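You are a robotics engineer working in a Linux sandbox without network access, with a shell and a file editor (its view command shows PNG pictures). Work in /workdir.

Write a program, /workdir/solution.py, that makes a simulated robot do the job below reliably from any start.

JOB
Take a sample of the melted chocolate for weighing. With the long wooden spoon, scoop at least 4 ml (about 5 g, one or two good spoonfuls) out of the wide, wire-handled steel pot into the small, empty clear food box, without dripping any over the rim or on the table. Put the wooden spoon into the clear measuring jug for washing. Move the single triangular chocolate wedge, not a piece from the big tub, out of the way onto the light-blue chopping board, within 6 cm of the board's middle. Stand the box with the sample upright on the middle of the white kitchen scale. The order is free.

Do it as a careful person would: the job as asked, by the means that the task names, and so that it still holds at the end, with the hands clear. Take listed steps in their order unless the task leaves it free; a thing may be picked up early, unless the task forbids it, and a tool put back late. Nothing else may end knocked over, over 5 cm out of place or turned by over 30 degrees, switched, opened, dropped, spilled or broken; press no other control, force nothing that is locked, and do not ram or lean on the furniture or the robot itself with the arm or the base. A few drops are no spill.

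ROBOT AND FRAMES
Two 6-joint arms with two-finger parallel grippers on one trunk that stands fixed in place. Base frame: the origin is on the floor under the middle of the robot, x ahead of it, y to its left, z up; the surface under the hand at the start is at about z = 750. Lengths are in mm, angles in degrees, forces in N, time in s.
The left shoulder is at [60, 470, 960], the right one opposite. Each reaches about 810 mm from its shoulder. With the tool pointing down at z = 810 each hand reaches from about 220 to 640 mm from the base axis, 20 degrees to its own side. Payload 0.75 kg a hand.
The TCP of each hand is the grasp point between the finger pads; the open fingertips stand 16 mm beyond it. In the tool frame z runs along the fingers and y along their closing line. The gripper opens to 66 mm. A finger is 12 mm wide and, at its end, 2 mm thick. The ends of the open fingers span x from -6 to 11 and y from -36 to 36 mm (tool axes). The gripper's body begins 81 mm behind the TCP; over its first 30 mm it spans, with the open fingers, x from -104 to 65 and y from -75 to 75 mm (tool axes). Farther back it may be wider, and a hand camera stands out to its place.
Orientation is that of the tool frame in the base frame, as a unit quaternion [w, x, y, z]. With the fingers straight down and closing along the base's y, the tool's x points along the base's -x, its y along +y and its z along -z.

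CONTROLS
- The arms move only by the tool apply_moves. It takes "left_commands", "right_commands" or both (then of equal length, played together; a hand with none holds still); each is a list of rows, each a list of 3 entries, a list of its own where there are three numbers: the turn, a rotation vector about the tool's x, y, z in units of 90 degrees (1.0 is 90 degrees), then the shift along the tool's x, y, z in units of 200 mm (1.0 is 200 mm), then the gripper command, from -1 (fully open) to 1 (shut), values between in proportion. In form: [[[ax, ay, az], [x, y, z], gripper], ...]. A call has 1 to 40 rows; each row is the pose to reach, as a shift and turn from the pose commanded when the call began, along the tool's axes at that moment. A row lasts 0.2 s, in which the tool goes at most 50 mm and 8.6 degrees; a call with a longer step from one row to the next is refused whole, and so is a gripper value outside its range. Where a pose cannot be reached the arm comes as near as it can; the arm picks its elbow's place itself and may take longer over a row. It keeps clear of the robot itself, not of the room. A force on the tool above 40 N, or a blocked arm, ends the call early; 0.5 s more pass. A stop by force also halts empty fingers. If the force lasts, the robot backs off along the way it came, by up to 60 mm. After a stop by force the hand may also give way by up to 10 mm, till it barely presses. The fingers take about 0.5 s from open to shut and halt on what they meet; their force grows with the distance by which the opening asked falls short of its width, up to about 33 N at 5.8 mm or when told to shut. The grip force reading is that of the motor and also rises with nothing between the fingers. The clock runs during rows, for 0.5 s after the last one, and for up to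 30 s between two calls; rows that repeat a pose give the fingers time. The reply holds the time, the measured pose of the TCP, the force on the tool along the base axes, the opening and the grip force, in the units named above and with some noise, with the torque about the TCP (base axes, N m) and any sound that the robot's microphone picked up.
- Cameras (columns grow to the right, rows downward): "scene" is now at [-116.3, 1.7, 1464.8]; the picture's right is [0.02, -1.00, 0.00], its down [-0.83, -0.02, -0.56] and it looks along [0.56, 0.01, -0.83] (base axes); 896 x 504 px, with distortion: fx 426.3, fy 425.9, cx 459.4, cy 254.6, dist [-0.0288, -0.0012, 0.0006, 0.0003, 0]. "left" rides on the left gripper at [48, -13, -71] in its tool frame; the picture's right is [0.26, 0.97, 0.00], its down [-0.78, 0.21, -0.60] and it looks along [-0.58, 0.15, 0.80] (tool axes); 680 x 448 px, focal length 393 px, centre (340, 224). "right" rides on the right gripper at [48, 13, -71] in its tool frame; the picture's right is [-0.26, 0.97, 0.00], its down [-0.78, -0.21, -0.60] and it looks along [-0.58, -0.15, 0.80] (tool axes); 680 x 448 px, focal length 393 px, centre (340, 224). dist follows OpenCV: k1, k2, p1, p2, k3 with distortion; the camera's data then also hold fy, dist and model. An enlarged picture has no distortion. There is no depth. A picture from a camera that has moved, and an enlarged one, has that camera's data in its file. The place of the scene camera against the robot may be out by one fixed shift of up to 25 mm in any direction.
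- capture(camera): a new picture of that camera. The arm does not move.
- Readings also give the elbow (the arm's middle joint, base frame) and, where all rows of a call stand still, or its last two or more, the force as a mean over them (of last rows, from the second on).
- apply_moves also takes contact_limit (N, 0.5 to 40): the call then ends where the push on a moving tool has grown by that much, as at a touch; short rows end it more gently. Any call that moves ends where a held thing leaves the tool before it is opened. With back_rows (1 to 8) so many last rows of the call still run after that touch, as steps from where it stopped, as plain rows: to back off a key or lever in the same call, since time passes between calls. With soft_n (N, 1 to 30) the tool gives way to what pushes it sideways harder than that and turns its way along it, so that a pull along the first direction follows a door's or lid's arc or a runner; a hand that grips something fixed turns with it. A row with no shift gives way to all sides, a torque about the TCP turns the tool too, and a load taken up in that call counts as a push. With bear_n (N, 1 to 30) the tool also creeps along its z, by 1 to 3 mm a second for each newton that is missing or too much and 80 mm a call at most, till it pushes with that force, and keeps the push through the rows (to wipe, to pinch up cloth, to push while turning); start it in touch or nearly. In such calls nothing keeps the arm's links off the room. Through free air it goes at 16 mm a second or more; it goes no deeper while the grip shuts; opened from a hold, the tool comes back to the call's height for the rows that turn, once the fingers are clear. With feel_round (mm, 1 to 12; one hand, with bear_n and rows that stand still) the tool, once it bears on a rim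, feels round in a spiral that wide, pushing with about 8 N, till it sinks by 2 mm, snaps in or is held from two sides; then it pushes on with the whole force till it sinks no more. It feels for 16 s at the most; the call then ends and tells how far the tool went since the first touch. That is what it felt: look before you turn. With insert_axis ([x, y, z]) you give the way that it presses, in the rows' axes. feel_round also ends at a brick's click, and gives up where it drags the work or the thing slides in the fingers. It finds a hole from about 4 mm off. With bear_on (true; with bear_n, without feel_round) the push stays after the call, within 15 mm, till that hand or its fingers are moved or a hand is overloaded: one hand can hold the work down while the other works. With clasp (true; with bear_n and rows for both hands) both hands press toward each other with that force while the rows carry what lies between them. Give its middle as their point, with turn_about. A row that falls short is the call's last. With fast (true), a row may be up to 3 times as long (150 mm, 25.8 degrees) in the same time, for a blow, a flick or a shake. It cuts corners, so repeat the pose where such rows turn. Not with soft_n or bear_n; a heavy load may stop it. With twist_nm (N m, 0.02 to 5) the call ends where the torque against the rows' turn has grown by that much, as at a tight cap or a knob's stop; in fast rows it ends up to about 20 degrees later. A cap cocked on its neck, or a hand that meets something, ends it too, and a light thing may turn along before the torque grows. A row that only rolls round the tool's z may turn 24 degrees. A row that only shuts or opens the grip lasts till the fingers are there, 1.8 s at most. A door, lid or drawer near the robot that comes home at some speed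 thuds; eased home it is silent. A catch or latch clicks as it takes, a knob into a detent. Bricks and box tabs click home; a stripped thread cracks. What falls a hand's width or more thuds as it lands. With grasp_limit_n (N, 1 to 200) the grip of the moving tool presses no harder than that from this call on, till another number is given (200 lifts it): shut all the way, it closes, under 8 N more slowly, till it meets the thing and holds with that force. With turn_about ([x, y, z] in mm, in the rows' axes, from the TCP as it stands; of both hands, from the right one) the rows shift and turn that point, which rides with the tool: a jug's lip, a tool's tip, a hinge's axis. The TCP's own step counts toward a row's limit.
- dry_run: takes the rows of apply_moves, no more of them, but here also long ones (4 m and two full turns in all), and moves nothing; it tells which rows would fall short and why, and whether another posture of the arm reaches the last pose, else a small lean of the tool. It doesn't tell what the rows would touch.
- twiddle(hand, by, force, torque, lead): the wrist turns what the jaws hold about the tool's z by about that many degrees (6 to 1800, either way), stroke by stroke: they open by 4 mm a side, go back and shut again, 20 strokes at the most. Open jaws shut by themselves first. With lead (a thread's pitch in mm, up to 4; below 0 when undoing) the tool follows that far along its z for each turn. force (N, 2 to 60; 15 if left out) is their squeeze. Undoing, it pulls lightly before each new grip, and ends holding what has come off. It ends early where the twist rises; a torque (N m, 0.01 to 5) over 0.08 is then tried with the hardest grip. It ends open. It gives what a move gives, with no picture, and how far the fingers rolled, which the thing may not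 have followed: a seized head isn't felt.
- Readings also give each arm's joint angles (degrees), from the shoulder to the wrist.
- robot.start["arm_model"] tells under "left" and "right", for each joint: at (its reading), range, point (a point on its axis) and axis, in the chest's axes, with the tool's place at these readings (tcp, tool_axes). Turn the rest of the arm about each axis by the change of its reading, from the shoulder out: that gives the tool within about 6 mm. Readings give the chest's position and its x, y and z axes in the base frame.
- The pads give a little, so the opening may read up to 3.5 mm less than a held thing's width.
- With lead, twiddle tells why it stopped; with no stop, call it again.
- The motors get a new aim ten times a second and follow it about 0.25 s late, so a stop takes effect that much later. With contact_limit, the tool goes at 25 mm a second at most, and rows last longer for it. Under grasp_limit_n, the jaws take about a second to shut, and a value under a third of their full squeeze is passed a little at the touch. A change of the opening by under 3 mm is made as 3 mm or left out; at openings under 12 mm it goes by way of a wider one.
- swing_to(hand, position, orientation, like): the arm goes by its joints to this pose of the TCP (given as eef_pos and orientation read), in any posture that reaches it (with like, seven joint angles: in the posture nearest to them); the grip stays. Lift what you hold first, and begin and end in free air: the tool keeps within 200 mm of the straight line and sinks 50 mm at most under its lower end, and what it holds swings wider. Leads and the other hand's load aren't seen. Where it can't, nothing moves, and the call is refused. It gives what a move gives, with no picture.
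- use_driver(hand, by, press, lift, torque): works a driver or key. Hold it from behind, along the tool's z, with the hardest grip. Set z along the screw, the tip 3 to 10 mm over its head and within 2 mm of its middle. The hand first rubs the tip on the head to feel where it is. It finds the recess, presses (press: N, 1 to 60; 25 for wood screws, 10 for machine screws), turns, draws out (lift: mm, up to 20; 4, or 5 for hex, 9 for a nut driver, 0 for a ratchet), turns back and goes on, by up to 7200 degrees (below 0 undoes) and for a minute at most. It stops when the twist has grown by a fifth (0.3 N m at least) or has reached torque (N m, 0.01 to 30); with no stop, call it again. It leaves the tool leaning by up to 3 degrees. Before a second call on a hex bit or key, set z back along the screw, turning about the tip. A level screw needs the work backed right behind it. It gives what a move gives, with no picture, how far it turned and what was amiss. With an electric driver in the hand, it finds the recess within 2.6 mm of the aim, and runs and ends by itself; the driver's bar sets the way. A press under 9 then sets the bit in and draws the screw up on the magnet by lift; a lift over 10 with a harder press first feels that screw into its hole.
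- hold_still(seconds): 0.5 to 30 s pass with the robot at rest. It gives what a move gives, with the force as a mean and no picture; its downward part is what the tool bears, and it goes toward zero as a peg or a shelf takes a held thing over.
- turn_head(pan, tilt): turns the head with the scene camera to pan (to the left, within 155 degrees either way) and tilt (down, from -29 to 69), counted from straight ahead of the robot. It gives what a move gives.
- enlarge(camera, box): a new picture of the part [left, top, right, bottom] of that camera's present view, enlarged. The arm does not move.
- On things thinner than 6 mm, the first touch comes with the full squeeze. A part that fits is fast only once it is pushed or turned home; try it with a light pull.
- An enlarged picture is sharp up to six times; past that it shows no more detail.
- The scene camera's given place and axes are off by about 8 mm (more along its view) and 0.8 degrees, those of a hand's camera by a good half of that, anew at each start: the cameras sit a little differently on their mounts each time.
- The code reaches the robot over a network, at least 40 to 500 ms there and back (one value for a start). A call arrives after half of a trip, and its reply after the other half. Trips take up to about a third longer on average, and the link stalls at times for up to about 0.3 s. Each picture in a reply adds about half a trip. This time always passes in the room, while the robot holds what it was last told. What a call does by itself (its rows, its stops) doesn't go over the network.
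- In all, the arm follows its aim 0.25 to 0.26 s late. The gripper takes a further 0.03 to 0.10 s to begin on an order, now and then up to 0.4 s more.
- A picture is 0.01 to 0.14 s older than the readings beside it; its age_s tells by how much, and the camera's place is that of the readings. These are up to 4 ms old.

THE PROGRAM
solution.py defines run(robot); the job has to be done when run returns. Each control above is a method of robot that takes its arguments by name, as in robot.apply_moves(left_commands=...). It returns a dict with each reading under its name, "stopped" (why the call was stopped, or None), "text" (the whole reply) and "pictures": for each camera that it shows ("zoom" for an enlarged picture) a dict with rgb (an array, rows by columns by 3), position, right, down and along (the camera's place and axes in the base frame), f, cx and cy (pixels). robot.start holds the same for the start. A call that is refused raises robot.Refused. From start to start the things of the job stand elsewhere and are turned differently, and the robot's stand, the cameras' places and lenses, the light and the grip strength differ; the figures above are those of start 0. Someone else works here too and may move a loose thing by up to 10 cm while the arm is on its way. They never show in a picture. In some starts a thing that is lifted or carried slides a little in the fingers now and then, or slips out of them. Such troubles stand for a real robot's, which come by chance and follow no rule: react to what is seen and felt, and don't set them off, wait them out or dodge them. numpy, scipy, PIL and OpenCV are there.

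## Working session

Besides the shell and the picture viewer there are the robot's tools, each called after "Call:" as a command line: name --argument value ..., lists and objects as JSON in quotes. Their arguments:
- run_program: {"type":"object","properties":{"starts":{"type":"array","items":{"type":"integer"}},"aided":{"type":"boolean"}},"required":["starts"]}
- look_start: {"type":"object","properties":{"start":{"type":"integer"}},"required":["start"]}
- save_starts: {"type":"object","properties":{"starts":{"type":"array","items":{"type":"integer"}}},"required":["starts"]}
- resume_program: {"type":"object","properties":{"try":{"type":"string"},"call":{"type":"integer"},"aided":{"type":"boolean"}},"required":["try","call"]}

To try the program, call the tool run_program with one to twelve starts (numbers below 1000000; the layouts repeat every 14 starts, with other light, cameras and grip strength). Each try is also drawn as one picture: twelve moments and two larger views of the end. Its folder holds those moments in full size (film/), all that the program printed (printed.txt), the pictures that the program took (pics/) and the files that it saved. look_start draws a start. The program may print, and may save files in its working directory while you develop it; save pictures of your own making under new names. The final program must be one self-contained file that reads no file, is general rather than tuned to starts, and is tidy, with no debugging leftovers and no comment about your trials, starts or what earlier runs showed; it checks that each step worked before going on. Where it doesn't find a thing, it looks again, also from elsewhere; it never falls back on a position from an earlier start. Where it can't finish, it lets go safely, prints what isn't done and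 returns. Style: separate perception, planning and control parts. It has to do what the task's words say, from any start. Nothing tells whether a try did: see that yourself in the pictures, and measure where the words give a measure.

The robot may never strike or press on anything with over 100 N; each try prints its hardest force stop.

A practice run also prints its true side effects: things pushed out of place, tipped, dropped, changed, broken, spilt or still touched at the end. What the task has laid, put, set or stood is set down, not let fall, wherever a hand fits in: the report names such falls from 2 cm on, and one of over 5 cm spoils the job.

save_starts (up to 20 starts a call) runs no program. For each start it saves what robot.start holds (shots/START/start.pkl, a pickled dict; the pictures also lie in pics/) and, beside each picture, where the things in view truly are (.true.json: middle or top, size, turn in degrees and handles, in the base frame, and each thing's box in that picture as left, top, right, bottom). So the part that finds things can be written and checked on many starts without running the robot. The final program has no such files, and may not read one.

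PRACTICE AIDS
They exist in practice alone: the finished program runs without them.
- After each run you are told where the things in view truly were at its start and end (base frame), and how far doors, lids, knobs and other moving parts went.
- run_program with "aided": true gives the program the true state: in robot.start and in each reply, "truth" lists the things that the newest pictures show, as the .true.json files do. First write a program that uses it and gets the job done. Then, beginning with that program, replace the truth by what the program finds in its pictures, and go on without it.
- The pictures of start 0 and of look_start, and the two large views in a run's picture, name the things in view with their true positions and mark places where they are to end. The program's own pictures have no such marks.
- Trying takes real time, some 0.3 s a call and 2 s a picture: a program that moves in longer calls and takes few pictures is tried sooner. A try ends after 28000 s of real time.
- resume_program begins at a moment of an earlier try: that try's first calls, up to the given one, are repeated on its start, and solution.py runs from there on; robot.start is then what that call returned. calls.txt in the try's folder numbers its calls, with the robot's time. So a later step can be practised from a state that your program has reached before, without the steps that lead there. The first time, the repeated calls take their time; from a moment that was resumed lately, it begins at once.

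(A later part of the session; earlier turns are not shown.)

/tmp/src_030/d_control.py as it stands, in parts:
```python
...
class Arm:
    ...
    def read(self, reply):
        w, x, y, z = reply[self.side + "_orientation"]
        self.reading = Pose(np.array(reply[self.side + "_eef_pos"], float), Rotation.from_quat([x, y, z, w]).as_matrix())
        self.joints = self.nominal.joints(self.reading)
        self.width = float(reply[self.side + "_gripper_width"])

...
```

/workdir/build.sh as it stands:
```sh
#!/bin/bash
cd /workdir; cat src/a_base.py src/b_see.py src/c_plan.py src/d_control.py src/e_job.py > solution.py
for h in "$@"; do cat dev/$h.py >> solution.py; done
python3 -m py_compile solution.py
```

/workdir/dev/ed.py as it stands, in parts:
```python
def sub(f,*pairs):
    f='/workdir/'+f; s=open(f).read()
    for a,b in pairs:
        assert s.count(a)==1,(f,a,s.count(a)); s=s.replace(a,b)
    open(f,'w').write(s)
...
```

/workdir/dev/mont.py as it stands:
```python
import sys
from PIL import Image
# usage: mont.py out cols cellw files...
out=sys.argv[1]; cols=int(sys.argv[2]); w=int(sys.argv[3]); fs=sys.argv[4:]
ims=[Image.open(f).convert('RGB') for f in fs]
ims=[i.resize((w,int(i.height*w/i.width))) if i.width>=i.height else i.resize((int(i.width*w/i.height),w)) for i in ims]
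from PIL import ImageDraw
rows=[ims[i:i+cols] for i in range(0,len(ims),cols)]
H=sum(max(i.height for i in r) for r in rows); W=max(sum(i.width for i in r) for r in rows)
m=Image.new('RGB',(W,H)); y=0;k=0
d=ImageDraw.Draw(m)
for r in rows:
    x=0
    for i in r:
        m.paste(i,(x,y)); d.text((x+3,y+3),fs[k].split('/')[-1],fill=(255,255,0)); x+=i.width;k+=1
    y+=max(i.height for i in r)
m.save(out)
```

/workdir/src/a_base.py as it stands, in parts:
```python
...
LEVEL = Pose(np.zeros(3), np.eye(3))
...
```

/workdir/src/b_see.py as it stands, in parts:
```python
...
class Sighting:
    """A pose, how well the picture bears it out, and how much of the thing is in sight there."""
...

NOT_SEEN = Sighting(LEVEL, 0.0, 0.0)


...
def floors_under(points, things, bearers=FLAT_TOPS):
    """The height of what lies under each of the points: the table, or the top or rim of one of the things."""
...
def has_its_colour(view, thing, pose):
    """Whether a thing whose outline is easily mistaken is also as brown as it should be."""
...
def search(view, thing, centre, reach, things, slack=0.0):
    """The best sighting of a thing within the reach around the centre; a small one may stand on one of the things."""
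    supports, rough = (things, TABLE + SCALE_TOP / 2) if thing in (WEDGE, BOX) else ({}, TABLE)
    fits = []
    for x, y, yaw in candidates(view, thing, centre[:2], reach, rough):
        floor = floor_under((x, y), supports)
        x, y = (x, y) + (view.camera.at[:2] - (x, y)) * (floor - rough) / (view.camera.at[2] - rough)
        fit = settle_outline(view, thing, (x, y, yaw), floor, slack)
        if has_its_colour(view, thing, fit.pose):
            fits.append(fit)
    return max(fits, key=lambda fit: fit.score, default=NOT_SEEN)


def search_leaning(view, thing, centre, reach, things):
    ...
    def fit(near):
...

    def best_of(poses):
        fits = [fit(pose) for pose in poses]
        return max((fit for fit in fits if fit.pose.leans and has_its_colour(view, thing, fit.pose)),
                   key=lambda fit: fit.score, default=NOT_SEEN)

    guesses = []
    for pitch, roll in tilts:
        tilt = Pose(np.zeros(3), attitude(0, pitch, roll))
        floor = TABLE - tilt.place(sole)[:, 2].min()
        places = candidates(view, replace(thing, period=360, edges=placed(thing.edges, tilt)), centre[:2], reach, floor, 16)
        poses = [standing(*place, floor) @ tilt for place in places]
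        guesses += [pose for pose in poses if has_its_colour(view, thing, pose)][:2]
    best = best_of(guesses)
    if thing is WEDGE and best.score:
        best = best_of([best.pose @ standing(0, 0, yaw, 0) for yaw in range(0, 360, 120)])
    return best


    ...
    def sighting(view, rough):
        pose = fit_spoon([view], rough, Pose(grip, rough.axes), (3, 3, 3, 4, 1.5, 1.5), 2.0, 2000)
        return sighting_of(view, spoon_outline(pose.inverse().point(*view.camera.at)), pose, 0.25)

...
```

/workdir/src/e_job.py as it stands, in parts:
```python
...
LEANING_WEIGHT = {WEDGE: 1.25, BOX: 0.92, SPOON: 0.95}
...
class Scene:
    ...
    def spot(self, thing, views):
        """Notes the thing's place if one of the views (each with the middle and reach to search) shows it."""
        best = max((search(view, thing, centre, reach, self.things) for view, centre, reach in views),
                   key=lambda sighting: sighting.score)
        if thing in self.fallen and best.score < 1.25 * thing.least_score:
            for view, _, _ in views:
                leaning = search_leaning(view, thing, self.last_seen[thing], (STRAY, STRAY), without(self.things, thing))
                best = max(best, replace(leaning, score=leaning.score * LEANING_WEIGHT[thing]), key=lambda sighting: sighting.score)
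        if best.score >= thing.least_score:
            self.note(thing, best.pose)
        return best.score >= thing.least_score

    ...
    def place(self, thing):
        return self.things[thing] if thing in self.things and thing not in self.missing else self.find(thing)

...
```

```bash
cd /workdir; export OMP_NUM_THREADS=1; cat > /tmp/e3.py <<'E'
exec(open('/workdir/dev/ed.py').read())
sub('src/b_see.py',("""    def best_of(poses):
        fits = [fit(pose) for pose in poses]
        return max((fit for fit in fits if fit.pose.leans and has_its_colour(view, thing, fit.pose)),
                   key=lambda fit: fit.score, default=NOT_SEEN)
""","""    def is_likely(pose):
        return pose.leans and np.ptp(floors_under(pose.place(sole), things, bearers)) > 0 and has_its_colour(view, thing, pose)

    def best_of(poses):
        return best_sighting(sighting for sighting in map(fit, poses) if is_likely(sighting.pose))
"""),
("    return max(fits, key=lambda fit: fit.score, default=NOT_SEEN)\n","    return best_sighting(fits)\n"),
("NOT_SEEN = Sighting(LEVEL, 0.0, 0.0)\n","def best_sighting(sightings):\n    return max(sightings, key=lambda sighting: sighting.score, default=Sighting(LEVEL, 0.0, 0.0))\n"),
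("""        guesses += [pose for pose in poses if has_its_colour(view, thing, pose)][:2]""","""        guesses += [pose for pose in poses if is_likely(pose)][:2]"""))
sub('src/e_job.py',("""        best = max((search(view, thing, centre, reach, self.things) for view, centre, reach in views),
                   key=lambda sighting: sighting.score)
""","""        best = best_sighting(search(view, thing, centre, reach, self.things) for view, centre, reach in views)
"""),("max(best, replace(leaning, score=leaning.score * LEANING_WEIGHT[thing]), key=lambda sighting: sighting.score)","best_sighting([best, replace(leaning, score=leaning.score * LEANING_WEIGHT[thing])])"))
E
python3 /tmp/e3.py; python3 dev/tlean.py; grep -n "spoonful\|look_at_spoon" dev/simplan.py dev/stress.py dev/hook.py | cut -c1-250; sed -n 50,60p runs/021_start25/say.txt | cut -c1-200; grep -n "enlarge" runs/021_start25/calls.txt | sed -n 1,6p; ls runs/021_start25/pics/*.png | xargs -n1 basename | awk -F_ '$1>235 && $1<266' | tr '\n' ' '
```

```text
{'kitchen scale': array([409.03, 294.47, 750.  ]), 'chopping board': array([656.15, 208.15, 750.  ]), 'food box': array([460.33, 118.56, 750.  ]), 'melting pot': array([487.64, -55.29, 750.  ])} [  0.     0.   -11.21]
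chocolate wedge flat 0.63 [536. 107. 750.] 0.1s | lean 0.83 [537. 221. 761.] yaw 149 tilt 28 mid [541. 219. 771.] 1.8s
chocolate wedge flat 0.60 [534. 107. 750.] 0.1s | lean 0.83 [542. 223. 757.] yaw 27 tilt 24 mid [546. 221. 767.] 1.9s
chocolate wedge flat 0.68 [661.  46. 750.] 0.1s | lean 0.80 [542. 223. 757.] yaw 27 tilt 25 mid [546. 221. 767.] 3.1s
chocolate wedge flat 0.00 [0. 0. 0.] 0.1s | lean 0.00 [0. 0. 0.] yaw 0 tilt 0 mid [ 0.  0. 11.] 1.1s
dev/simplan.py:29:    sc.find=lambda t:sc.things[t]; sc.check_still=lambda *a,**k:None; sc.align=lambda *a:None; S.look_at_spoon=lambda *a,**k:None; sc.eyes.set_up_side=lambda *a:None
dev/simplan.py:30:    sc.eyes.area=lambda *a:None; sc.eyes.from_hand_among=lambda *a:(None,None); globals()['puddle_area']=lambda *a:0; globals()['spoonful_area']=lambda *a:2000
dev/simplan.py:49:    for f in (looks,P.move_wedge,lambda:sc.park(sc.left),S.add_spoonful,S.add_spoonful,S.spoon_to_jug,away,lambda:sc.park(sc.left),P.weigh_box,lambda:sc.park(sc.left)):
dev/stress.py:38:    S.look_at_spoon=look; loads=iter([0,2000,2000,2000,2000]) if rng.random()<.6 else iter([2000]*9)
dev/stress.py:39:    sc.eyes.area=lambda *a:None; sc.eyes.from_hand_among=lambda *a:(None,None); globals()['puddle_area']=lambda *a:0; globals()['spoonful_area']=lambda *a:next(loads)
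dev/stress.py:58:    for f in (P.move_wedge,lambda:sc.park(sc.left),S.add_spoonful,S.spoon_to_jug,lambda:sc.park(sc.right),lambda:sc.park(sc.left),P.weigh_box,lambda:sc.park(sc.left)):
dev/hook.py:40:_wrapf('spoonful_area', lambda r, *a: _say('SPOONFUL', r))
dev/hook.py:57:_wrap(Sampler, 'look_at_spoon', _look, lambda s, *a: (s.spoon(), len(_S)))
[191 331s] PUDDLE 1633.5
[194 332s] look pot [1.16, 1.07] surprise [ 0.9 -2.9 -3.6] tip [ 34.2  -1.7 105.1] pitch -1.2 tilt 1 err [-0.8  1.5  1. ] true tilt 5 hold [ 0. -1.  4. -7. 22.  2.]
[197 336s] look pot [1.22, 1.09] surprise [ 2.5 -2.7  0.6] tip [28.3 -1.8 71.7] pitch 35.7 tilt 36 err [ 0.2  0.4 -0.4] true tilt 36 hold [ 1. -1.  5. -7. 21.  2.]
[199 343s] TROUBLE Trouble('the right arm was stopped: stopped in row 8 (right hand): the held thing left the tool; the commanded pose is now the measured one') ['add_spoonful', 'scoop', 'guide', 'fol
[207 352s] find wooden spoon [577.3  86.  750. ] -179 ([352.0, -85.0, 804.0], 39.0, 21)
[207 352s] TROUBLE Trouble('no free way to free the spoon') ['add_spoonful', 'take_spoon', 'spoon_shift', 'easiest'] {'spoon': ([352.0, -85.0, 804.0], 39.0, 21), 'wedge': ([593.0, 205.0, 769.0], -106.
[210 352s] find wooden spoon [577.4  86.  750. ] -179 ([352.0, -85.0, 804.0], 39.0, 21)
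[210 352s] TROUBLE Trouble('no free way to free the spoon') ['add_spoonful', 'take_spoon', 'spoon_shift', 'easiest'] {'spoon': ([352.0, -85.0, 804.0], 39.0, 21), 'wedge': ([593.0, 205.0, 769.0], -106.
[213 352s] find wooden spoon [577.7  85.9 750. ] -179 ([352.0, -85.0, 804.0], 39.0, 21)
[213 352s] TROUBLE Trouble('no free way to free the spoon') ['add_spoonful', 'take_spoon', 'spoon_shift', 'easiest'] {'spoon': ([352.0, -85.0, 804.0], 39.0, 21), 'wedge': ([593.0, 205.0, 769.0], -106.
[216 352s] find wooden spoon [577.2  85.9 750. ] -179 ([352.0, -85.0, 804.0], 39.0, 21)
5:5 9.3 s enlarge
6:6 10.0 s enlarge
7:7 10.1 s enlarge
8:8 18.0 s enlarge
9:9 18.7 s enlarge
11:11 23.3 s enlarge
241_zoom.png 242_zoom.png 243_zoom.png 244_zoom.png 245_zoom.png 246_zoom.png 247_zoom.png 249_zoom.png 250_zoom.png 251_zoom.png 252_zoom.png 253_zoom.png 254_zoom.png 255_zoom.png 256_zoom.png 258_zoom.png 259_zoom.png 260_zoom.png 261_zoom.png 262_zoom.png 263_zoom.png 264_zoom.png 265_zoom.png 
```

```bash
cd /workdir; export OMP_NUM_THREADS=1; sed -i "s/globals()\['puddle_area'\]=lambda \*a:0;/globals()['puddle_area']=lambda *a:0; globals()['bowl_ruddiness']=lambda *a:[60];/" dev/simplan.py dev/stress.py; ./build.sh; python3 dev/simplan.py 2>&1 | tail -16 | cut -c1-160; ./build.sh hook drops
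```

```text
0 246s cpu 3s looks:94-106 wedge[-5,-7 z0.47,-0.03] move_w:20-94 spoon[-58,3 z0.14,-0.26] add_sp:45-106 add_sp:45-106 spoon_:55-105 gap 23 away:94-105 d box[3,-
1 242s cpu 3s looks:94-106 wedge[1,-8 z-0.47,0.03] move_w:38-98 spoon[-60,1 z0.28,-0.08] add_sp:36-108 add_sp:37-108 spoon_:59-108 gap 38 away:94-108 d box[-3,-
2 240s cpu 3s looks:94-106 wedge[1,-8 z-0.47,0.03] move_w:43-94 spoon[-44,1 z0.28,-0.08] add_sp:35-103 add_sp:38-103 spoon_:60-107 gap 28 away:94-107 d box[3,-4
3 244s cpu 3s looks:94-106 wedge[-5,-7 z0.47,-0.03] move_w:20-94 spoon[-42,-1 z0.14,0.09] add_sp:23-108 add_sp:44-108 spoon_:66-103 gap 19 away:94-103 d box[3,-
4 236s cpu 3s looks:94-106 wedge[1,-8 z-0.47,0.03] move_w:43-94 spoon[-44,1 z0.28,-0.08] add_sp:35-103 add_sp:38-103 spoon_:60-107 gap 28 away:94-107 d box[-3,-
5 237s cpu 3s looks:94-106 wedge[1,-8 z-0.47,0.03] move_w:43-94 spoon[-60,0 z0.28,0.00] add_sp:34-108 add_sp:37-108 spoon_:60-104 gap 34 away:94-104 d box[3,-42
6 242s cpu 3s looks:94-106 wedge[1,-8 z-0.47,0.03] move_w:43-94 spoon[-42,2 z0.14,-0.17] add_sp:45-109 add_sp:45-109 spoon_:61-105 gap 17 away:94-105 d box[-3,-
7 242s cpu 4s looks:94-106 wedge[1,-8 z-0.47,0.03] move_w:43-94 spoon[-44,0 z0.28,0.00] add_sp:35-102 add_sp:35-102 spoon_:58-104 gap 25 away:94-104 d box[-3,-4
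8 245s cpu 2s looks:94-106 wedge[1,-8 z-0.47,0.03] move_w:38-98 spoon[-60,2 z0.28,-0.17] add_sp:38-107 add_sp:38-107 spoon_:58-101 gap 29 away:94-101 d box[3,-4
9 247s cpu 2s looks:94-106 wedge[1,-8 z-0.47,0.03] move_w:38-98 spoon[-60,1 z0.28,-0.08] add_sp:36-108 add_sp:37-108 spoon_:59-108 gap 38 away:94-108 d box[3,-4
10 239s cpu 4s looks:94-106 wedge[1,-8 z-0.47,0.03] move_w:43-94 spoon[-60,2 z0.28,-0.17] add_sp:37-107 add_sp:37-107 spoon_:58-101 gap 30 away:94-101 d box[-3,
11 233s cpu 3s looks:94-106 wedge[1,-8 z-0.47,0.03] move_w:43-94 spoon[-60,3 z0.28,-0.25] add_sp:44-106 add_sp:44-106 spoon_:53-102 gap 23 away:94-102 d box[3,-
12 246s cpu 3s looks:94-106 wedge[1,-8 z-0.47,0.03] move_w:43-94 spoon[-42,0 z0.14,0.00] add_sp:48-112 add_sp:48-112 spoon_:69-106 gap 82 away:94-106 d box[3,-4
13 246s cpu 4s looks:94-106 wedge[1,-8 z-0.47,0.03] move_w:38-98 spoon[-60,0 z0.28,0.00] add_sp:30-108 add_sp:37-108 spoon_:60-105 gap 38 away:94-105 d box[-3,-
```

Call:
run_program --starts '[43,38,30,35]' --aided true

```text
start 43: the program ran to its end; ended at 1588 s after 310 calls; force stops 0; side effects: none; picture: runs/031_start43/film.png
truly, at the start (base frame, mm): wooden spoon middle [420.0, -180.0, 758.0], turned 0.0 degrees; melting pot middle [529.0, -50.0, 784.0], turned 90.0 degrees; food box middle [461.0, 125.0, 780.0], turned -174.0 degrees; measuring jug middle [475.0, -280.0, 822.0], turned 0.0 degrees; chocolate wedge middle [431.0, 293.0, 779.0], turned -90.0 degrees; chopping board top [657.0, 213.0, 758.0], turned -93.0 degrees; kitchen scale pan top [428.0, 300.0, 768.0], turned -90.0 degrees; kitchen scale tare button middle [324.0, 245.0, 769.0], slid to -0.0 (shut 0.0, open 2.0); kitchen scale middle [410.0, 300.0, 759.0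], turned -90.0 degrees
truly, at the end (base frame, mm): wooden spoon middle [421.0, -115.0, 804.0], turned 45.0 degrees; melting pot middle [529.0, -50.0, 784.0], turned 90.0 degrees; food box middle [433.0, 301.0, 798.0], turned 179.0 degrees; measuring jug middle [475.0, -280.0, 822.0], turned 0.0 degrees; chocolate wedge middle [637.0, 210.0, 769.0], turned -165.0 degrees; chopping board top [657.0, 213.0, 758.0], turned -93.0 degrees; kitchen scale pan top [428.0, 300.0, 768.0], turned -90.0 degrees; kitchen scale middle [410.0, 300.0, 759.0], turned -90.0 degrees; kitchen scale tare button middle [324.0, 245.0, 769.0], slid to -0.0 (shut 0.0, open 2.0)
truly, parts that move: kitchen scale tare button slides from 0 (shut) to 2 (open) mm: -0 at the start, -0 to -0 on the way, -0 at the end; gas knob turns from 0 (shut) to 170 (open) degrees: 0 at the start, 0 to 0 on the way, 0 at the end; cartridge lever slides from 0 (shut) to 34 (open) mm: 34 at the start, 34 to 34 on the way, 34 at the end; cartridge cover turns from 0 (shut) to 100 (open) degrees: -0 at the start, -0 to -0 on the way, -0 at the end
Trouble: dropped
Trouble: dropped
Trouble: dropped
Trouble: the wooden spoon is not under the hand
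Trouble: the wooden spoon is not under the hand
Trouble: the wooden spoon is not under the hand
Trouble: the wooden spoon is not under the hand
Trouble: the wooden spoon has been moved
Trouble: the wooden spoon is not under the hand
Trouble: the wooden spoon is not under the hand
Trouble: the wooden spoon is not under the hand
Trouble: the wooden spoon is not under the hand
Trouble: the wooden spoon is not under the hand
Trouble: the wooden spoon is not under the hand
Trouble: the wooden spoon is not under the hand
Trouble: the wooden spoon is not under the hand
Trouble: the wooden spoon is not under the hand
Trouble: the wooden spoon is not under the hand
Trouble: the wooden spoon is not under the hand
Trouble: dropped
Trouble: dropped
Not done: 4 ml of chocolate in the box, the spoon in the jug

start 38: the program ran to its end; ended at 883 s after 312 calls; force stops 0; side effects: none; picture: runs/031_start38/film.png
truly, at the start (base frame, mm): wooden spoon middle [370.0, -180.0, 758.0], turned 0.0 degrees; melting pot middle [473.0, -38.0, 785.0], turned -102.0 degrees; food box middle [324.0, 119.0, 780.0], turned 175.0 degrees; measuring jug middle [457.0, -293.0, 822.0], turned -5.0 degrees; chocolate wedge middle [381.0, 293.0, 779.0], turned -90.0 degrees; chopping board top [607.0, 213.0, 758.0], turned -93.0 degrees; kitchen scale pan top [378.0, 300.0, 768.0], turned -90.0 degrees; kitchen scale tare button middle [274.0, 245.0, 769.0], slid to -0.0 (shut 0.0, open 2.0); kitchen scale middle [360.0, 300.0, 759.0], turned -90.0 degrees; chopping board middle [608.0, 225.0, 754.0], turned -93.0 degrees; gas knob middle [669.0, 193.0, 798.0], turned to 0.0 degrees (shut 0.0, open 170.0)
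truly, at the end (base frame, mm): wooden spoon middle [453.0, -329.0, 879.0], turned 111.0 degrees; melting pot middle [473.0, -38.0, 785.0], turned -102.0 degrees; food box middle [383.0, 293.0, 798.0], turned 180.0 degrees; measuring jug middle [457.0, -293.0, 822.0], turned -5.0 degrees; chocolate wedge middle [518.0, 239.0, 773.0], turned 128.0 degrees; chopping board top [607.0, 213.0, 758.0], turned -93.0 degrees; kitchen scale pan top [378.0, 300.0, 768.0], turned -90.0 degrees; kitchen scale middle [360.0, 300.0, 759.0], turned -90.0 degrees; kitchen scale tare button middle [274.0, 245.0, 769.0], slid to -0.0 (shut 0.0, open 2.0); filled mould middle [589.0, 525.0, 753.0], turned 2.0 degrees
truly, parts that move: kitchen scale tare button slides from 0 (shut) to 2 (open) mm: -0 at the start, -0 to -0 on the way, -0 at the end; gas knob turns from 0 (shut) to 170 (open) degrees: 0 at the start, 0 to 0 on the way, 0 at the end; cartridge lever slides from 0 (shut) to 34 (open) mm: 34 at the start, 34 to 34 on the way, 34 at the end; dial turns from 0 (shut) to 355 (open) degrees: 0 at the start, 0 to 0 on the way, 0 at the end
Trouble: dropped
Trouble: the chocolate wedge is not under the hand
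Trouble: the chocolate wedge is not under the hand
Trouble: the chocolate wedge is not to be seen
Trouble: the chocolate wedge is not under the hand
Trouble: dropped
Trouble: the chocolate wedge is not to be seen
Trouble: the chocolate wedge is not under the hand
Trouble: the chocolate wedge is not to be seen
Trouble: the chocolate wedge is not to be seen
Trouble: the chocolate wedge is not under the hand
Trouble: dropped
Trouble: dropped
Not done: the wedge on the board

start 30: the program ran to its end; ended at 1998 s after 376 calls; force stops 0; side effects: none; picture: runs/031_start30/film.png
truly, at the start (base frame, mm): wooden spoon middle [370.0, -180.0, 758.0], turned 0.0 degrees; melting pot middle [479.0, -50.0, 784.0], turned 90.0 degrees; food box middle [306.0, 94.0, 780.0], turned 2.0 degrees; measuring jug middle [425.0, -280.0, 822.0], turned 0.0 degrees; chocolate wedge middle [381.0, 293.0, 779.0], turned -90.0 degrees; chopping board top [607.0, 213.0, 758.0], turned -93.0 degrees; kitchen scale pan top [378.0, 300.0, 768.0], turned -90.0 degrees; kitchen scale tare button middle [274.0, 245.0, 769.0], slid to -0.0 (shut 0.0, open 2.0); kitchen scale middle [360.0, 300.0, 759.0], turned -90.0 degrees; chopping board middle [608.0, 225.0, 754.0], turned -93.0 degrees
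truly, at the end (base frame, mm): wooden spoon middle [367.0, -110.0, 804.0], turned 39.0 degrees; melting pot middle [479.0, -50.0, 784.0], turned 90.0 degrees; food box middle [382.0, 298.0, 798.0], turned 1.0 degrees; measuring jug middle [425.0, -280.0, 822.0], turned 0.0 degrees; chocolate wedge middle [517.0, 271.0, 767.0], turned 61.0 degrees; chopping board top [607.0, 213.0, 758.0], turned -93.0 degrees; kitchen scale pan top [378.0, 300.0, 768.0], turned -90.0 degrees; kitchen scale middle [360.0, 300.0, 759.0], turned -90.0 degrees; kitchen scale tare button middle [274.0, 245.0, 769.0], slid to -0.0 (shut 0.0, open 2.0); filled mould middle [589.0, 525.0, 753.0], turned 2.0 degrees
truly, parts that move: kitchen scale tare button slides from 0 (shut) to 2 (open) mm: -0 at the start, -0 to -0 on the way, -0 at the end; gas knob turns from 0 (shut) to 170 (open) degrees: 0 at the start, 0 to 0 on the way, 0 at the end; cartridge lever slides from 0 (shut) to 34 (open) mm: 34 at the start, 34 to 34 on the way, 34 at the end
Trouble: dropped
Trouble: the chocolate wedge is not in the left hand
Trouble: the chocolate wedge is not under the hand
Trouble: the chocolate wedge is not under the hand
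Trouble: the chocolate wedge is not under the hand
Trouble: dropped
Trouble: the wooden spoon has been moved
Trouble: the wooden spoon is not under the hand
Trouble: the wooden spoon is not under the hand
Trouble: the wooden spoon is not under the hand
Trouble: the wooden spoon is not under the hand
Trouble: the wooden spoon is not under the hand
Trouble: the wooden spoon is not under the hand
Trouble: the wooden spoon is not under the hand
Trouble: the wooden spoon has been moved
Trouble: the wooden spoon has been moved
Trouble: the wooden spoon is not under the hand
Trouble: the wooden spoon is not under the hand
Trouble: the wooden spoon is not under the hand
Trouble: the wooden spoon is not under the hand
Trouble: the wooden spoon has been moved
Trouble: the wooden spoon is not under the hand
Trouble: the chocolate wedge is not under the hand
Trouble: the chocolate wedge is not under the hand
Trouble: the chocolate wedge is not under the hand
Trouble: the chocolate wedge is not under the hand
Trouble: the chocolate wedge is not under the hand
Trouble: dropped
Trouble: dropped
Not done: 4 ml of chocolate in the box, the spoon in the jug, the wedge on the board

start 35: the program ran to its end; ended at 1972 s after 331 calls; force stops 0; side effects: none; picture: runs/031_start35/film.png
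truly, at the start (base frame, mm): wooden spoon middle [292.0, -181.0, 758.0], turned -88.0 degrees; melting pot middle [479.0, -50.0, 784.0], turned 90.0 degrees; food box middle [384.0, 112.0, 780.0], turned 165.0 degrees; measuring jug middle [425.0, -280.0, 822.0], turned 0.0 degrees; chocolate wedge middle [381.0, 293.0, 779.0], turned -90.0 degrees; chopping board top [607.0, 213.0, 758.0], turned -93.0 degrees; kitchen scale pan top [378.0, 300.0, 768.0], turned -90.0 degrees; kitchen scale tare button middle [274.0, 245.0, 769.0], slid to -0.0 (shut 0.0, open 2.0); kitchen scale middle [360.0, 300.0, 759.0], turned -90.0 degrees; chopping board middle [608.0, 225.0, 754.0], turned -93.0 degrees
truly, at the end (base frame, mm): wooden spoon middle [360.0, -101.0, 804.0], turned 27.0 degrees; melting pot middle [479.0, -50.0, 784.0], turned 90.0 degrees; food box middle [380.0, 291.0, 798.0], turned -178.0 degrees; measuring jug middle [425.0, -280.0, 822.0], turned 0.0 degrees; chocolate wedge middle [506.0, 255.0, 760.0], turned -85.0 degrees; chopping board top [607.0, 213.0, 758.0], turned -93.0 degrees; kitchen scale pan top [378.0, 300.0, 768.0], turned -90.0 degrees; kitchen scale middle [360.0, 300.0, 759.0], turned -90.0 degrees; kitchen scale tare button middle [274.0, 245.0, 769.0], slid to -0.0 (shut 0.0, open 2.0); filled mould middle [589.0, 525.0, 753.0], turned 2.0 degrees
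truly, parts that move: kitchen scale tare button slides from 0 (shut) to 2 (open) mm: -0 at the start, -0 to -0 on the way, -0 at the end; gas knob turns from 0 (shut) to 170 (open) degrees: 0 at the start, 0 to 0 on the way, 0 at the end; cartridge lever slides from 0 (shut) to 34 (open) mm: 34 at the start, 34 to 34 on the way, 34 at the end; cartridge cover turns from 0 (shut) to 100 (open) degrees: -0 at the start, -0 to -0 on the way, -0 at the end
Trouble: dropped
Trouble: the chocolate wedge is not under the hand
Trouble: the chocolate wedge is not under the hand
Trouble: the chocolate wedge is not under the hand
Trouble: the chocolate wedge is not under the hand
Trouble: dropped
Trouble: the wooden spoon has been moved
Trouble: the wooden spoon has been moved
Trouble: the wooden spoon has been moved
Trouble: the wooden spoon has been moved
Trouble: the wooden spoon has been moved
Trouble: the wooden spoon has been moved
Trouble: the wooden spoon has been moved
Trouble: the wooden spoon has been moved
Trouble: the wooden spoon has been moved
Trouble: the wooden spoon has been moved
Trouble: the wooden spoon has been moved
Trouble: the wooden spoon has been moved
Trouble: the wooden spoon has been moved
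Trouble: the wooden spoon has been moved
Trouble: the wooden spoon has been moved
Trouble: the wooden spoon has been moved
Trouble: the chocolate wedge is not under the hand
Trouble: the chocolate wedge is not under the hand
Trouble: the chocolate wedge is not under the hand
Trouble: the chocolate wedge is not under the hand
Trouble: the chocolate wedge is not under the hand
Trouble: dropped
Trouble: dropped
Not done: 4 ml of chocolate in the box, the spoon in the jug, the wedge on the board
```

```bash
cd /workdir; for s in 38 30 35; do echo == $s; grep -v "^\[[0-9]* [0-9]*s\] \(mount\|find chop\)" runs/031_start$s/say.txt | sed -e "s/'d box'.*//; s/\['[a-z_', ]*\]//" | sed -n 5,24p | cut -c1-210; done
```

```text
== 38
[21 32s] took chocolate wedge w 48.0 q [24. 38. 94.  9. 75. 14.] tool in thing [ 1.4 -7.5 19.4] z [-0.47, 0.03, -0.88] ([380.0, 292.0, 779.0], -90.0, 0)
[26 41s] DROPPED chocolate wedge
[26 41s] TROUBLE Trouble('dropped')  {'spoon': ([370.0, -180.0, 758.0], 0.0, 0), 'wedge': ([518.0, 239.0, 774.0], 93.0, 90), 
[31 49s] leaning chocolate wedge 0.44 [503.7 105.3 768.2] 65 tilt 13 flat 0.0 [0. 0. 0.]
[31 49s] leaning chocolate wedge 0.72 [499.5 103.2 769.2] -47 tilt 8 flat 0.0 [0. 0. 0.]
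[33 49s] leaning chocolate wedge 0.58 [504.9 223.3 770. ] -26 tilt 42 flat 0.0 [0. 0. 0.]
[35 49s] leaning chocolate wedge 0.43 [502.3 102.3 768.8] -177 tilt 10 flat 0.0 [0. 0. 0.]
[35 49s] leaning chocolate wedge 0.72 [499.1 103.2 769.4] -47 tilt 8 flat 0.0 [0. 0. 0.]
[35 49s] find chocolate wedge [500.  104.4 758.6] -47 ([518.0, 239.0, 773.0], 128.0, 93)
[38 72s] TROUBLE Trouble('the chocolate wedge is not under the hand')  {'spoon': ([370.0, -180.0, 758.0], 0.0, 0), 'wedge': ([518.0, 239.0, 773.0], 128.0, 93), 
[42 79s] leaning chocolate wedge 0.43 [502.  102.5 768.8] -177 tilt 10 flat 0.0 [0. 0. 0.]
[42 79s] leaning chocolate wedge 0.72 [499.7 103.3 768.8] -48 tilt 9 flat 0.0 [0. 0. 0.]
[44 79s] leaning chocolate wedge 0.0 [ 0.  0. 11.] 0 tilt 0 flat 0.0 [0. 0. 0.]
[46 79s] leaning chocolate wedge 0.53 [503.4 212.2 769.4] -121 tilt 40 flat 0.62 [ 491.9 -126.9  750. ]
[46 79s] leaning chocolate wedge 0.71 [499.6 103.2 769.4] -47 tilt 8 flat 0.62 [ 491.9 -126.9  750. ]
[46 79s] find chocolate wedge [500.5 104.4 758.5] -47 ([518.0, 239.0, 773.0], 128.0, 93)
[49 100s] TROUBLE Trouble('the chocolate wedge is not under the hand')  {'spoon': ([370.0, -180.0, 758.0], 0.0, 0), 'wedge': ([518.0, 239.0, 773.0], 128.0, 93), 
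[53 107s] leaning chocolate wedge 0.69 [506.9 103.3 768.4] -49 tilt 15 flat 0.0 [0. 0. 0.]
[53 107s] leaning chocolate wedge 0.72 [499.7 103.2 768.9] -48 tilt 9 flat 0.0 [0. 0. 0.]
[55 107s] leaning chocolate wedge 0.0 [ 0.  0. 11.] 0 tilt 0 flat 0.0 [0. 0. 0.]
== 30
[20 38s] took chocolate wedge w 48.1 q [25. 38. 94.  8. 75. 19.] tool in thing [ 1.4 -7.5 17.9] z [-0.47, 0.03, -0.88] ([381.0, 291.0, 780.0], -90.0, 0)
[25 48s] DROPPED chocolate wedge
[25 48s] TROUBLE Trouble('dropped')  {'spoon': ([370.0, -180.0, 758.0], 0.0, 0), 'wedge': ([528.0, 248.0, 769.0], 14.0, 20), 
[30 57s] leaning chocolate wedge 1.01 [535.1 240.8 766.2] 107 tilt 18 flat 0.0 [0. 0. 0.]
[30 57s] leaning chocolate wedge 0.7 [524.1 110.5 767.1] -48 tilt 12 flat 0.0 [0. 0. 0.]
[32 57s] leaning chocolate wedge 0.94 [535.6 240.5 765.5] 106 tilt 17 flat 0.63 [532.9 237.7 750. ]
[32 57s] find chocolate wedge [538.6 241.3 754.9] 106 ([528.0, 248.0, 769.0], 14.0, 20)
[35 77s] align left chocolate wedge [0.85, 0.72] tool-read [12.5  2.3  2.7] [-1.1 -0.3 -0.2]
[37 80s] align left chocolate wedge [0.74, 0.72] tool-read [13.6  2.9  2.3] [-1.1 -0.2  0.3]
[39 82s] align left chocolate wedge [0.64, 0.67] tool-read [14.3  3.1  2. ] [-1.2 -0.1  0.7]
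[41 87s] TROUBLE Trouble('the chocolate wedge is not in the left hand')  {'spoon': ([370.0, -180.0, 758.0], 0.0, 0), 'wedge': ([528.0, 264.0, 768.0], 46.0, 11), 
[47 99s] leaning chocolate wedge 0.83 [512.9 251.9 776.1] 154 tilt 18 flat 0.0 [0. 0. 0.]
[47 99s] leaning chocolate wedge 0.0 [ 0.  0. 11.] 0 tilt 0 flat 0.0 [0. 0. 0.]
[49 99s] leaning chocolate wedge 0.76 [525.9 257.3 770.3] 22 tilt 21 flat 0.83 [535.7 263.5 750. ]
[49 99s] find chocolate wedge [528.  254.1 760. ] 22 ([517.0, 271.0, 767.0], 61.0, 8)
[52 118s] align left chocolate wedge [0.86, 0.49] tool-read [11.8 -2.9  5.8] [-3.1 -0.4 -0.5]
[54 121s] TROUBLE Trouble('the chocolate wedge is not under the hand')  {'spoon': ([370.0, -180.0, 758.0], 0.0, 0), 'wedge': ([517.0, 271.0, 767.0], 61.0, 8), 
[58 129s] leaning chocolate wedge 0.82 [512.9 251.9 775.9] 154 tilt 18 flat 0.0 [0. 0. 0.]
[58 129s] leaning chocolate wedge 0.0 [ 0.  0. 11.] 0 tilt 0 flat 0.0 [0. 0. 0.]
[60 129s] leaning chocolate wedge 0.76 [526.  257.2 770.3] 22 tilt 21 flat 0.82 [535.7 263.4 750. ]
== 35
[20 40s] took chocolate wedge w 48.0 q [24. 38. 94.  9. 76. 15.] tool in thing [ 1.4 -7.5 18.6] z [-0.47, 0.03, -0.88] ([381.0, 292.0, 779.0], -89.0, 0)
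[25 50s] DROPPED chocolate wedge
[25 50s] TROUBLE Trouble('dropped')  {'spoon': ([292.0, -181.0, 758.0], -88.0, 0), 'wedge': ([506.0, 255.0, 760.0], -85.0, 94), 
[30 58s] leaning chocolate wedge 0.81 [490.5 254.7 777. ] 121 tilt 35 flat 0.0 [0. 0. 0.]
[30 58s] leaning chocolate wedge 0.0 [ 0.  0. 11.] 0 tilt 0 flat 0.0 [0. 0. 0.]
[32 58s] leaning chocolate wedge 0.75 [490.4 254.4 776.6] 119 tilt 34 flat 0.63 [494.4 256.9 750. ]
[32 58s] find chocolate wedge [492.5 260.3 767.6] 119 ([506.0, 255.0, 760.0], -85.0, 94)
[35 79s] TROUBLE Trouble('the chocolate wedge is not under the hand')  {'spoon': ([292.0, -181.0, 758.0], -88.0, 0), 'wedge': ([506.0, 255.0, 760.0], -85.0, 94), 
[38 88s] leaning chocolate wedge 0.81 [490.8 254.6 776.9] 121 tilt 34 flat 0.0 [0. 0. 0.]
[38 88s] leaning chocolate wedge 0.0 [ 0.  0. 11.] 0 tilt 0 flat 0.0 [0. 0. 0.]
[40 88s] leaning chocolate wedge 0.74 [490.1 254.4 776.8] 120 tilt 35 flat 0.6 [494.6 256.8 750. ]
[40 88s] find chocolate wedge [491.8 260.4 767.8] 120 ([506.0, 255.0, 760.0], -85.0, 94)
[43 108s] TROUBLE Trouble('the chocolate wedge is not under the hand')  {'spoon': ([292.0, -181.0, 758.0], -88.0, 0), 'wedge': ([506.0, 255.0, 760.0], -85.0, 94), 
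[47 118s] leaning chocolate wedge 0.8 [490.6 254.6 777. ] 121 tilt 34 flat 0.0 [0. 0. 0.]
[47 118s] leaning chocolate wedge 0.0 [ 0.  0. 11.] 0 tilt 0 flat 0.0 [0. 0. 0.]
[49 118s] leaning chocolate wedge 0.74 [490.1 254.4 776.8] 120 tilt 35 flat 0.0 [0. 0. 0.]
[49 118s] find chocolate wedge [491.8 260.4 767.8] 120 ([506.0, 255.0, 760.0], -85.0, 94)
[52 140s] TROUBLE Trouble('the chocolate wedge is not under the hand')  {'spoon': ([292.0, -181.0, 758.0], -88.0, 0), 'wedge': ([506.0, 255.0, 760.0], -85.0, 94), 
[55 148s] leaning chocolate wedge 0.81 [491.  254.6 776.7] 120 tilt 34 flat 0.0 [0. 0. 0.]
[55 148s] leaning chocolate wedge 0.0 [ 0.  0. 11.] 0 tilt 0 flat 0.0 [0. 0. 0.]
```

```bash
cd /workdir; for s in 38 30 35 43; do ls runs/031_start$s/pics/*.png | xargs -n1 basename | awk -F_ '$1>28 && $1<62' | tr '\n' ' '; echo; done; grep -E "DROPPED|TROUBLE|leaning|took|set down" runs/031_start43/say.txt | sed -e "s/'g jug'.*//; s/\['[a-z_', ]*\]//" | head -24 | cut -c1-230; for s in 38 30 35 43; do grep -A9 "DROPPED food" runs/031_start$s/say.txt | grep -E "TROUBLE|find food|leaning" | sed -e "s/'g jug'.*//; s/{'spoon.*'d box'//;s/\['[a-z_', ]*\]//" | cut -c1-150; done
```

```text
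037_zoom.png 038_zoom.png 039_zoom.png 041_zoom.png 042_zoom.png 043_zoom.png 046_zoom.png 047_left.png 051_zoom.png 052_zoom.png 053_zoom.png 055_zoom.png 056_zoom.png 057_zoom.png 060_zoom.png 061_left.png 
037_zoom.png 038_zoom.png 039_zoom.png 041_zoom.png 044_zoom.png 045_left.png 047_left.png 050_left.png 060_zoom.png 061_zoom.png 
037_zoom.png 038_zoom.png 040_zoom.png 042_zoom.png 045_zoom.png 046_left.png 049_zoom.png 050_zoom.png 051_zoom.png 053_zoom.png 056_zoom.png 057_left.png 061_zoom.png 
036_zoom.png 037_zoom.png 038_zoom.png 040_zoom.png 043_zoom.png 044_left.png 048_left.png 052_left.png 
[20 33s] took chocolate wedge w 47.8 q [23. 44. 81.  7. 82. 16.] tool in thing [ 1.4 -7.5 17.2] z [-0.47, 0.03, -0.88] ([431.0, 291.0, 779.0], -89.0, 0)
[25 44s] DROPPED chocolate wedge
[25 44s] TROUBLE Trouble('dropped')  {'spoon': ([420.0, -180.0, 758.0], 0.0, 0), 'wedge': ([568.0, 248.0, 765.0], 142.0, 14), 'd box': ([461.0, 125.0, 780.0], -174.0, 0), 
[30 53s] leaning chocolate wedge 0.87 [571.9 240.9 766.9] -127 tilt 10 flat 0.0 [0. 0. 0.]
[30 53s] leaning chocolate wedge 0.0 [ 0.  0. 11.] 0 tilt 0 flat 0.0 [0. 0. 0.]
[32 53s] leaning chocolate wedge 0.77 [571.4 240.5 766.9] -127 tilt 10 flat 0.65 [573.1 242.9 750. ]
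[44 83s] took chocolate wedge w 48.2 q [  16.   57.   57.   22.   72. -127.] tool in thing [-5.1 -7.1 20.6] z [0.47, -0.03, -0.88] ([568.0, 247.0, 765.0], 141.0, 14)
[49 89s] DROPPED chocolate wedge
[49 89s] TROUBLE Trouble('dropped')  {'spoon': ([420.0, -180.0, 758.0], 0.0, 0), 'wedge': ([563.0, 245.0, 764.0], 130.0, 15), 'd box': ([461.0, 125.0, 780.0], -174.0, 0), 
[54 99s] leaning chocolate wedge 1.01 [566.8 235.8 765.7] -136 tilt 11 flat 0.0 [0. 0. 0.]
[54 99s] leaning chocolate wedge 0.0 [ 0.  0. 11.] 0 tilt 0 flat 0.0 [0. 0. 0.]
[56 99s] leaning chocolate wedge 0.92 [566.3 235.5 766. ] -137 tilt 11 flat 0.75 [566.3 234.6 750. ]
[65 127s] took chocolate wedge w 51.2 q [  16.   46.   80.   33.   42. -102.] tool in thing [-10.3   0.4  21.9] z [0.32, 0.34, -0.88] ([563.0, 245.0, 764.0], 131.0, 14)
[74 140s] set down [644.1 211.9 758. ] was ([641.0, 212.0, 792.0], -165.0, 3)
[102 184s] took wooden spoon w 10.9 q [ 49.  32. 107. -27.  37.  68.] tool in thing [-44.    0.9  17.5] z [0.28, -0.08, -0.96] ([420.0, -179.0, 758.0], -1.0, 1)
[112 202s] DROPPED wooden spoon
[112 202s] TROUBLE Trouble('dropped')  {'spoon': ([421.0, -115.0, 804.0], 45.0, 32), 'wedge': ([637.0, 210.0, 769.0], -165.0, 0), 'd box': ([461.0, 125.0, 780.0], -174.0, 0), 
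[116 208s] leaning wooden spoon 0.93 [ 419.  -118.6  807.3] 44 tilt 18 flat 0.98 [ 444.2 -137.1  750. ]
[116 208s] leaning wooden spoon 1.01 [ 419.5 -118.8  806.8] 45 tilt 19 flat 0.98 [ 444.2 -137.1  750. ]
[117 208s] leaning wooden spoon 0.98 [ 419.1 -119.1  806.6] 45 tilt 19 flat 0.95 [ 444.1 -137.6  750. ]
[120 271s] TROUBLE Trouble('the wooden spoon is not under the hand')  {'spoon': ([421.0, -115.0, 804.0], 45.0, 32), 'wedge': ([637.0, 210.0, 769.0], -165.0, 0), 'd box': ([461.0, 125.0, 780.0], -174.0, 0), 
[123 278s] leaning wooden spoon 0.93 [ 418.4 -119.3  806.8] 44 tilt 19 flat 0.98 [ 444.  -137.2  750. ]
[123 278s] leaning wooden spoon 1.01 [ 419.6 -118.5  807.2] 44 tilt 18 flat 0.98 [ 444.  -137.2  750. ]
[124 278s] leaning wooden spoon 0.98 [ 419.2 -119.1  806.6] 45 tilt 19 flat 0.95 [ 444.  -137.6  750. ]
[257 744s] TROUBLE Trouble('dropped')  : ([360.0, 195.0, 793.0], 179.0, 22), 
[262 751s] leaning food box 0.83 [349.6 183.3 795.5] 179 tilt 23 flat 0.39 [ 575.4 -380.3  750. ]
[262 751s] leaning food box 0.74 [349.4 182.8 793.6] 0 tilt 19 flat 0.39 [ 575.4 -380.3  750. ]
[262 751s] leaning wooden spoon 0.35 [ 528.6 -102.1  825.2] -170 tilt 17 flat 0.9 [ 528. -376.  750.]
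[262 751s] leaning wooden spoon 0.0 [0. 0. 8.] 0 tilt 0 flat 0.9 [ 528. -376.  750.]
[262 751s] leaning chocolate wedge 0.43 [502.8 102.3 768.1] -178 tilt 11 flat 0.62 [ 491.8 -127.   750. ]
[262 751s] leaning chocolate wedge 0.72 [500.1 103.2 769.2] -47 tilt 8 flat 0.62 [ 491.8 -127.   750. ]
[264 751s] leaning food box 0.82 [349.7 183.2 795.5] 0 tilt 24 flat 0.5 [352.7 174.3 750. ]
[281 809s] TROUBLE Trouble('dropped')  : ([357.0, 191.0, 791.0], 179.0, 21), 
[286 817s] leaning food box 0.82 [347.1 179.8 795.3] -1 tilt 23 flat 0.39 [ 576.  -380.1  750. ]
[286 817s] leaning food box 0.75 [347.4 177.8 791.8] 0 tilt 16 flat 0.39 [ 576.  -380.1  750. ]
[286 817s] leaning wooden spoon 0.27 [ 504.5 -130.   814.7] -31 tilt 13 flat 0.89 [ 528.1 -376.2  750. ]
[286 817s] leaning wooden spoon 0.0 [0. 0. 8.] 0 tilt 0 flat 0.89 [ 528.1 -376.2  750. ]
[286 817s] leaning chocolate wedge 0.6 [503.  222.9 772.1] -25 tilt 43 flat 0.62 [ 491.8 -126.9  750. ]
[286 817s] leaning chocolate wedge 0.44 [502.4 102.2 768.6] -177 tilt 9 flat 0.62 [ 491.8 -126.9  750. ]
[288 817s] leaning food box 0.81 [347.3 179.6 795.2] -1 tilt 23 flat 0.63 [355.6 174.2 750. ]
[321 1833s] TROUBLE Trouble('dropped')  : ([366.0, 183.0, 790.0], 1.0, 18), 
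[326 1842s] leaning food box 0.83 [377.  179.7 791.9] -179 tilt 17 flat 0.32 [ 548.7 -174.4  750. ]
[326 1842s] leaning food box 0.83 [376.5 179.8 793.6] 1 tilt 17 flat 0.32 [ 548.7 -174.4  750. ]
[326 1842s] leaning wooden spoon 0.94 [ 387.2 -110.5  810. ] 35 tilt 14 flat 0.98 [ 446.4 -108.9  750. ]
[326 1842s] leaning wooden spoon 0.95 [ 384.5 -113.4  805.7] 39 tilt 19 flat 0.98 [ 446.4 -108.9  750. ]
[326 1842s] leaning chocolate wedge 0.82 [512.9 251.9 776. ] 154 tilt 18 flat 0.0 [0. 0. 0.]
[326 1842s] leaning chocolate wedge 0.54 [460.8 187.5 779.1] -122 tilt 45 flat 0.0 [0. 0. 0.]
[328 1842s] leaning food box 0.86 [377.4 179.7 792. ] 1 tilt 17 flat 0.46 [385.8 175.4 750. ]
[343 1904s] TROUBLE Trouble('dropped')  : ([364.0, 177.0, 789.0], 1.0, 16), 
[348 1913s] leaning food box 0.82 [375.8 173.9 790.5] -180 tilt 14 flat 0.33 [492.5  43.3 750. ]
[348 1913s] leaning food box 0.87 [375.6 174.4 790.9] 1 tilt 15 flat 0.33 [492.5  43.3 750. ]
[348 1913s] leaning wooden spoon 0.96 [ 387.3 -110.8  808.8] 36 tilt 15 flat 0.97 [ 444.3 -110.   750. ]
[348 1913s] leaning wooden spoon 0.95 [ 384.7 -113.9  806. ] 39 tilt 19 flat 0.97 [ 444.3 -110.   750. ]
[348 1913s] leaning chocolate wedge 0.85 [513.  252.  776.7] 153 tilt 16 flat 0.0 [0. 0. 0.]
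[348 1913s] leaning chocolate wedge 0.38 [449.8 190.8 773.8] 12 tilt 34 flat 0.0 [0. 0. 0.]
[350 1913s] leaning food box 0.85 [376.2 173.9 790.6] -179 tilt 15 flat 0.48 [382.9 169.8 750. ]
[278 1811s] TROUBLE Trouble('dropped')  : ([391.0, 189.0, 791.0], 180.0, 20), 
[283 1819s] leaning food box 0.79 [393.8 189.9 794. ] -1 tilt 20 flat 0.33 [592.   33.7 750. ]
[283 1819s] leaning food box 0.85 [393.7 190.2 794.8] 0 tilt 19 flat 0.33 [592.   33.7 750. ]
[283 1819s] leaning wooden spoon 0.97 [363.4 -98.2 806. ] 26 tilt 18 flat 1.06 [422.6 -97.8 750. ]
[283 1819s] leaning wooden spoon 0.99 [363.4 -98.1 805.8] 26 tilt 18 flat 1.06 [422.6 -97.8 750. ]
[283 1819s] leaning chocolate wedge 0.86 [484.6 260.1 779.1] 119 tilt 53 flat 0.0 [0. 0. 0.]
[283 1819s] leaning chocolate wedge 0.0 [ 0.  0. 11.] 0 tilt 0 flat 0.0 [0. 0. 0.]
[285 1819s] leaning food box 0.82 [393.6 189.9 793.6] -1 tilt 20 flat 0.65 [402.9 186.4 750. ]
[299 1882s] TROUBLE Trouble('dropped')  : ([391.0, 183.0, 790.0], -180.0, 17), 
[304 1892s] leaning food box 0.79 [393.4 184.1 793.2] 0 tilt 17 flat 0.32 [ 539.4 -167.9  750. ]
[304 1892s] leaning food box 0.89 [393.5 184.4 793.5] -180 tilt 17 flat 0.32 [ 539.4 -167.9  750. ]
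[304 1892s] leaning wooden spoon 0.97 [363.4 -98.  805.9] 26 tilt 18 flat 1.06 [423.1 -97.7 750. ]
[304 1892s] leaning wooden spoon 0.99 [363.4 -98.  805.9] 26 tilt 18 flat 1.06 [423.1 -97.7 750. ]
[304 1892s] leaning chocolate wedge 0.69 [478.5 247.6 787.6] -30 tilt 32 flat 0.0 [0. 0. 0.]
[304 1892s] leaning chocolate wedge 0.64 [451.7 192.4 778.2] -123 tilt 45 flat 0.0 [0. 0. 0.]
[306 1892s] leaning food box 0.81 [393.7 184.  792.3] 0 tilt 17 flat 0.5 [402.4 180.1 750. ]
[251 1435s] TROUBLE Trouble('dropped')  : ([453.0, 193.0, 792.0], 180.0, 23), 
[256 1442s] leaning food box 0.74 [450.3 186.7 796.1] -1 tilt 23 flat 0.34 [ 538.2 -310.8  750. ]
[256 1442s] leaning food box 0.77 [450.1 187.3 796.3] 0 tilt 22 flat 0.34 [ 538.2 -310.8  750. ]
[256 1442s] leaning wooden spoon 0.93 [ 418.5 -119.1  807. ] 44 tilt 19 flat 0.97 [ 444.2 -137.2  750. ]
[256 1442s] leaning wooden spoon 1.02 [ 419.4 -118.7  806.9] 44 tilt 19 flat 0.97 [ 444.2 -137.2  750. ]
[258 1442s] leaning food box 0.61 [453.1 184.3 791.3] 180 tilt 16 flat 0.53 [443.7 178.7 750. ]
[260 1442s] leaning food box 0.57 [452.4 184.2 791.6] -1 tilt 16 flat 0.33 [569.8  40.1 750. ]
[260 1442s] leaning food box 0.77 [450.  187.4 796.3] 0 tilt 22 flat 0.33 [569.8  40.1 750. ]
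[276 1510s] TROUBLE Trouble('dropped')  : ([449.0, 191.0, 791.0], 180.0, 21), 
[281 1518s] leaning food box 0.74 [445.6 184.6 795.4] 0 tilt 23 flat 0.33 [569.9  40.1 750. ]
[281 1518s] leaning food box 0.76 [446.6 185.2 794.2] 0 tilt 21 flat 0.33 [569.9  40.1 750. ]
[281 1518s] leaning wooden spoon 0.93 [ 418.9 -118.3  807.8] 43 tilt 17 flat 0.97 [ 443.7 -137.3  750. ]
[281 1518s] leaning wooden spoon 1.01 [ 419.4 -118.5  807.3] 44 tilt 18 flat 0.97 [ 443.7 -137.3  750. ]
[283 1518s] leaning food box 0.76 [446.  184.8 795. ] 0 tilt 22 flat 0.56 [443.8 179.1 750. ]
[283 1518s] find food box [445.9 196.  767.1] 0 ([449.0, 191.0, 791.0], 180.0, 21)
```

```bash
cd /workdir; python3 dev/mont.py /tmp/m.png 3 640 runs/031_start38/pics/{043_zoom,047_left}.png runs/031_start30/pics/{041_zoom,045_left,050_left}.png runs/031_start35/pics/{042_zoom,046_left}.png runs/031_start43/pics/{040_zoom,052_left}.png
```

```text
(no output)
```

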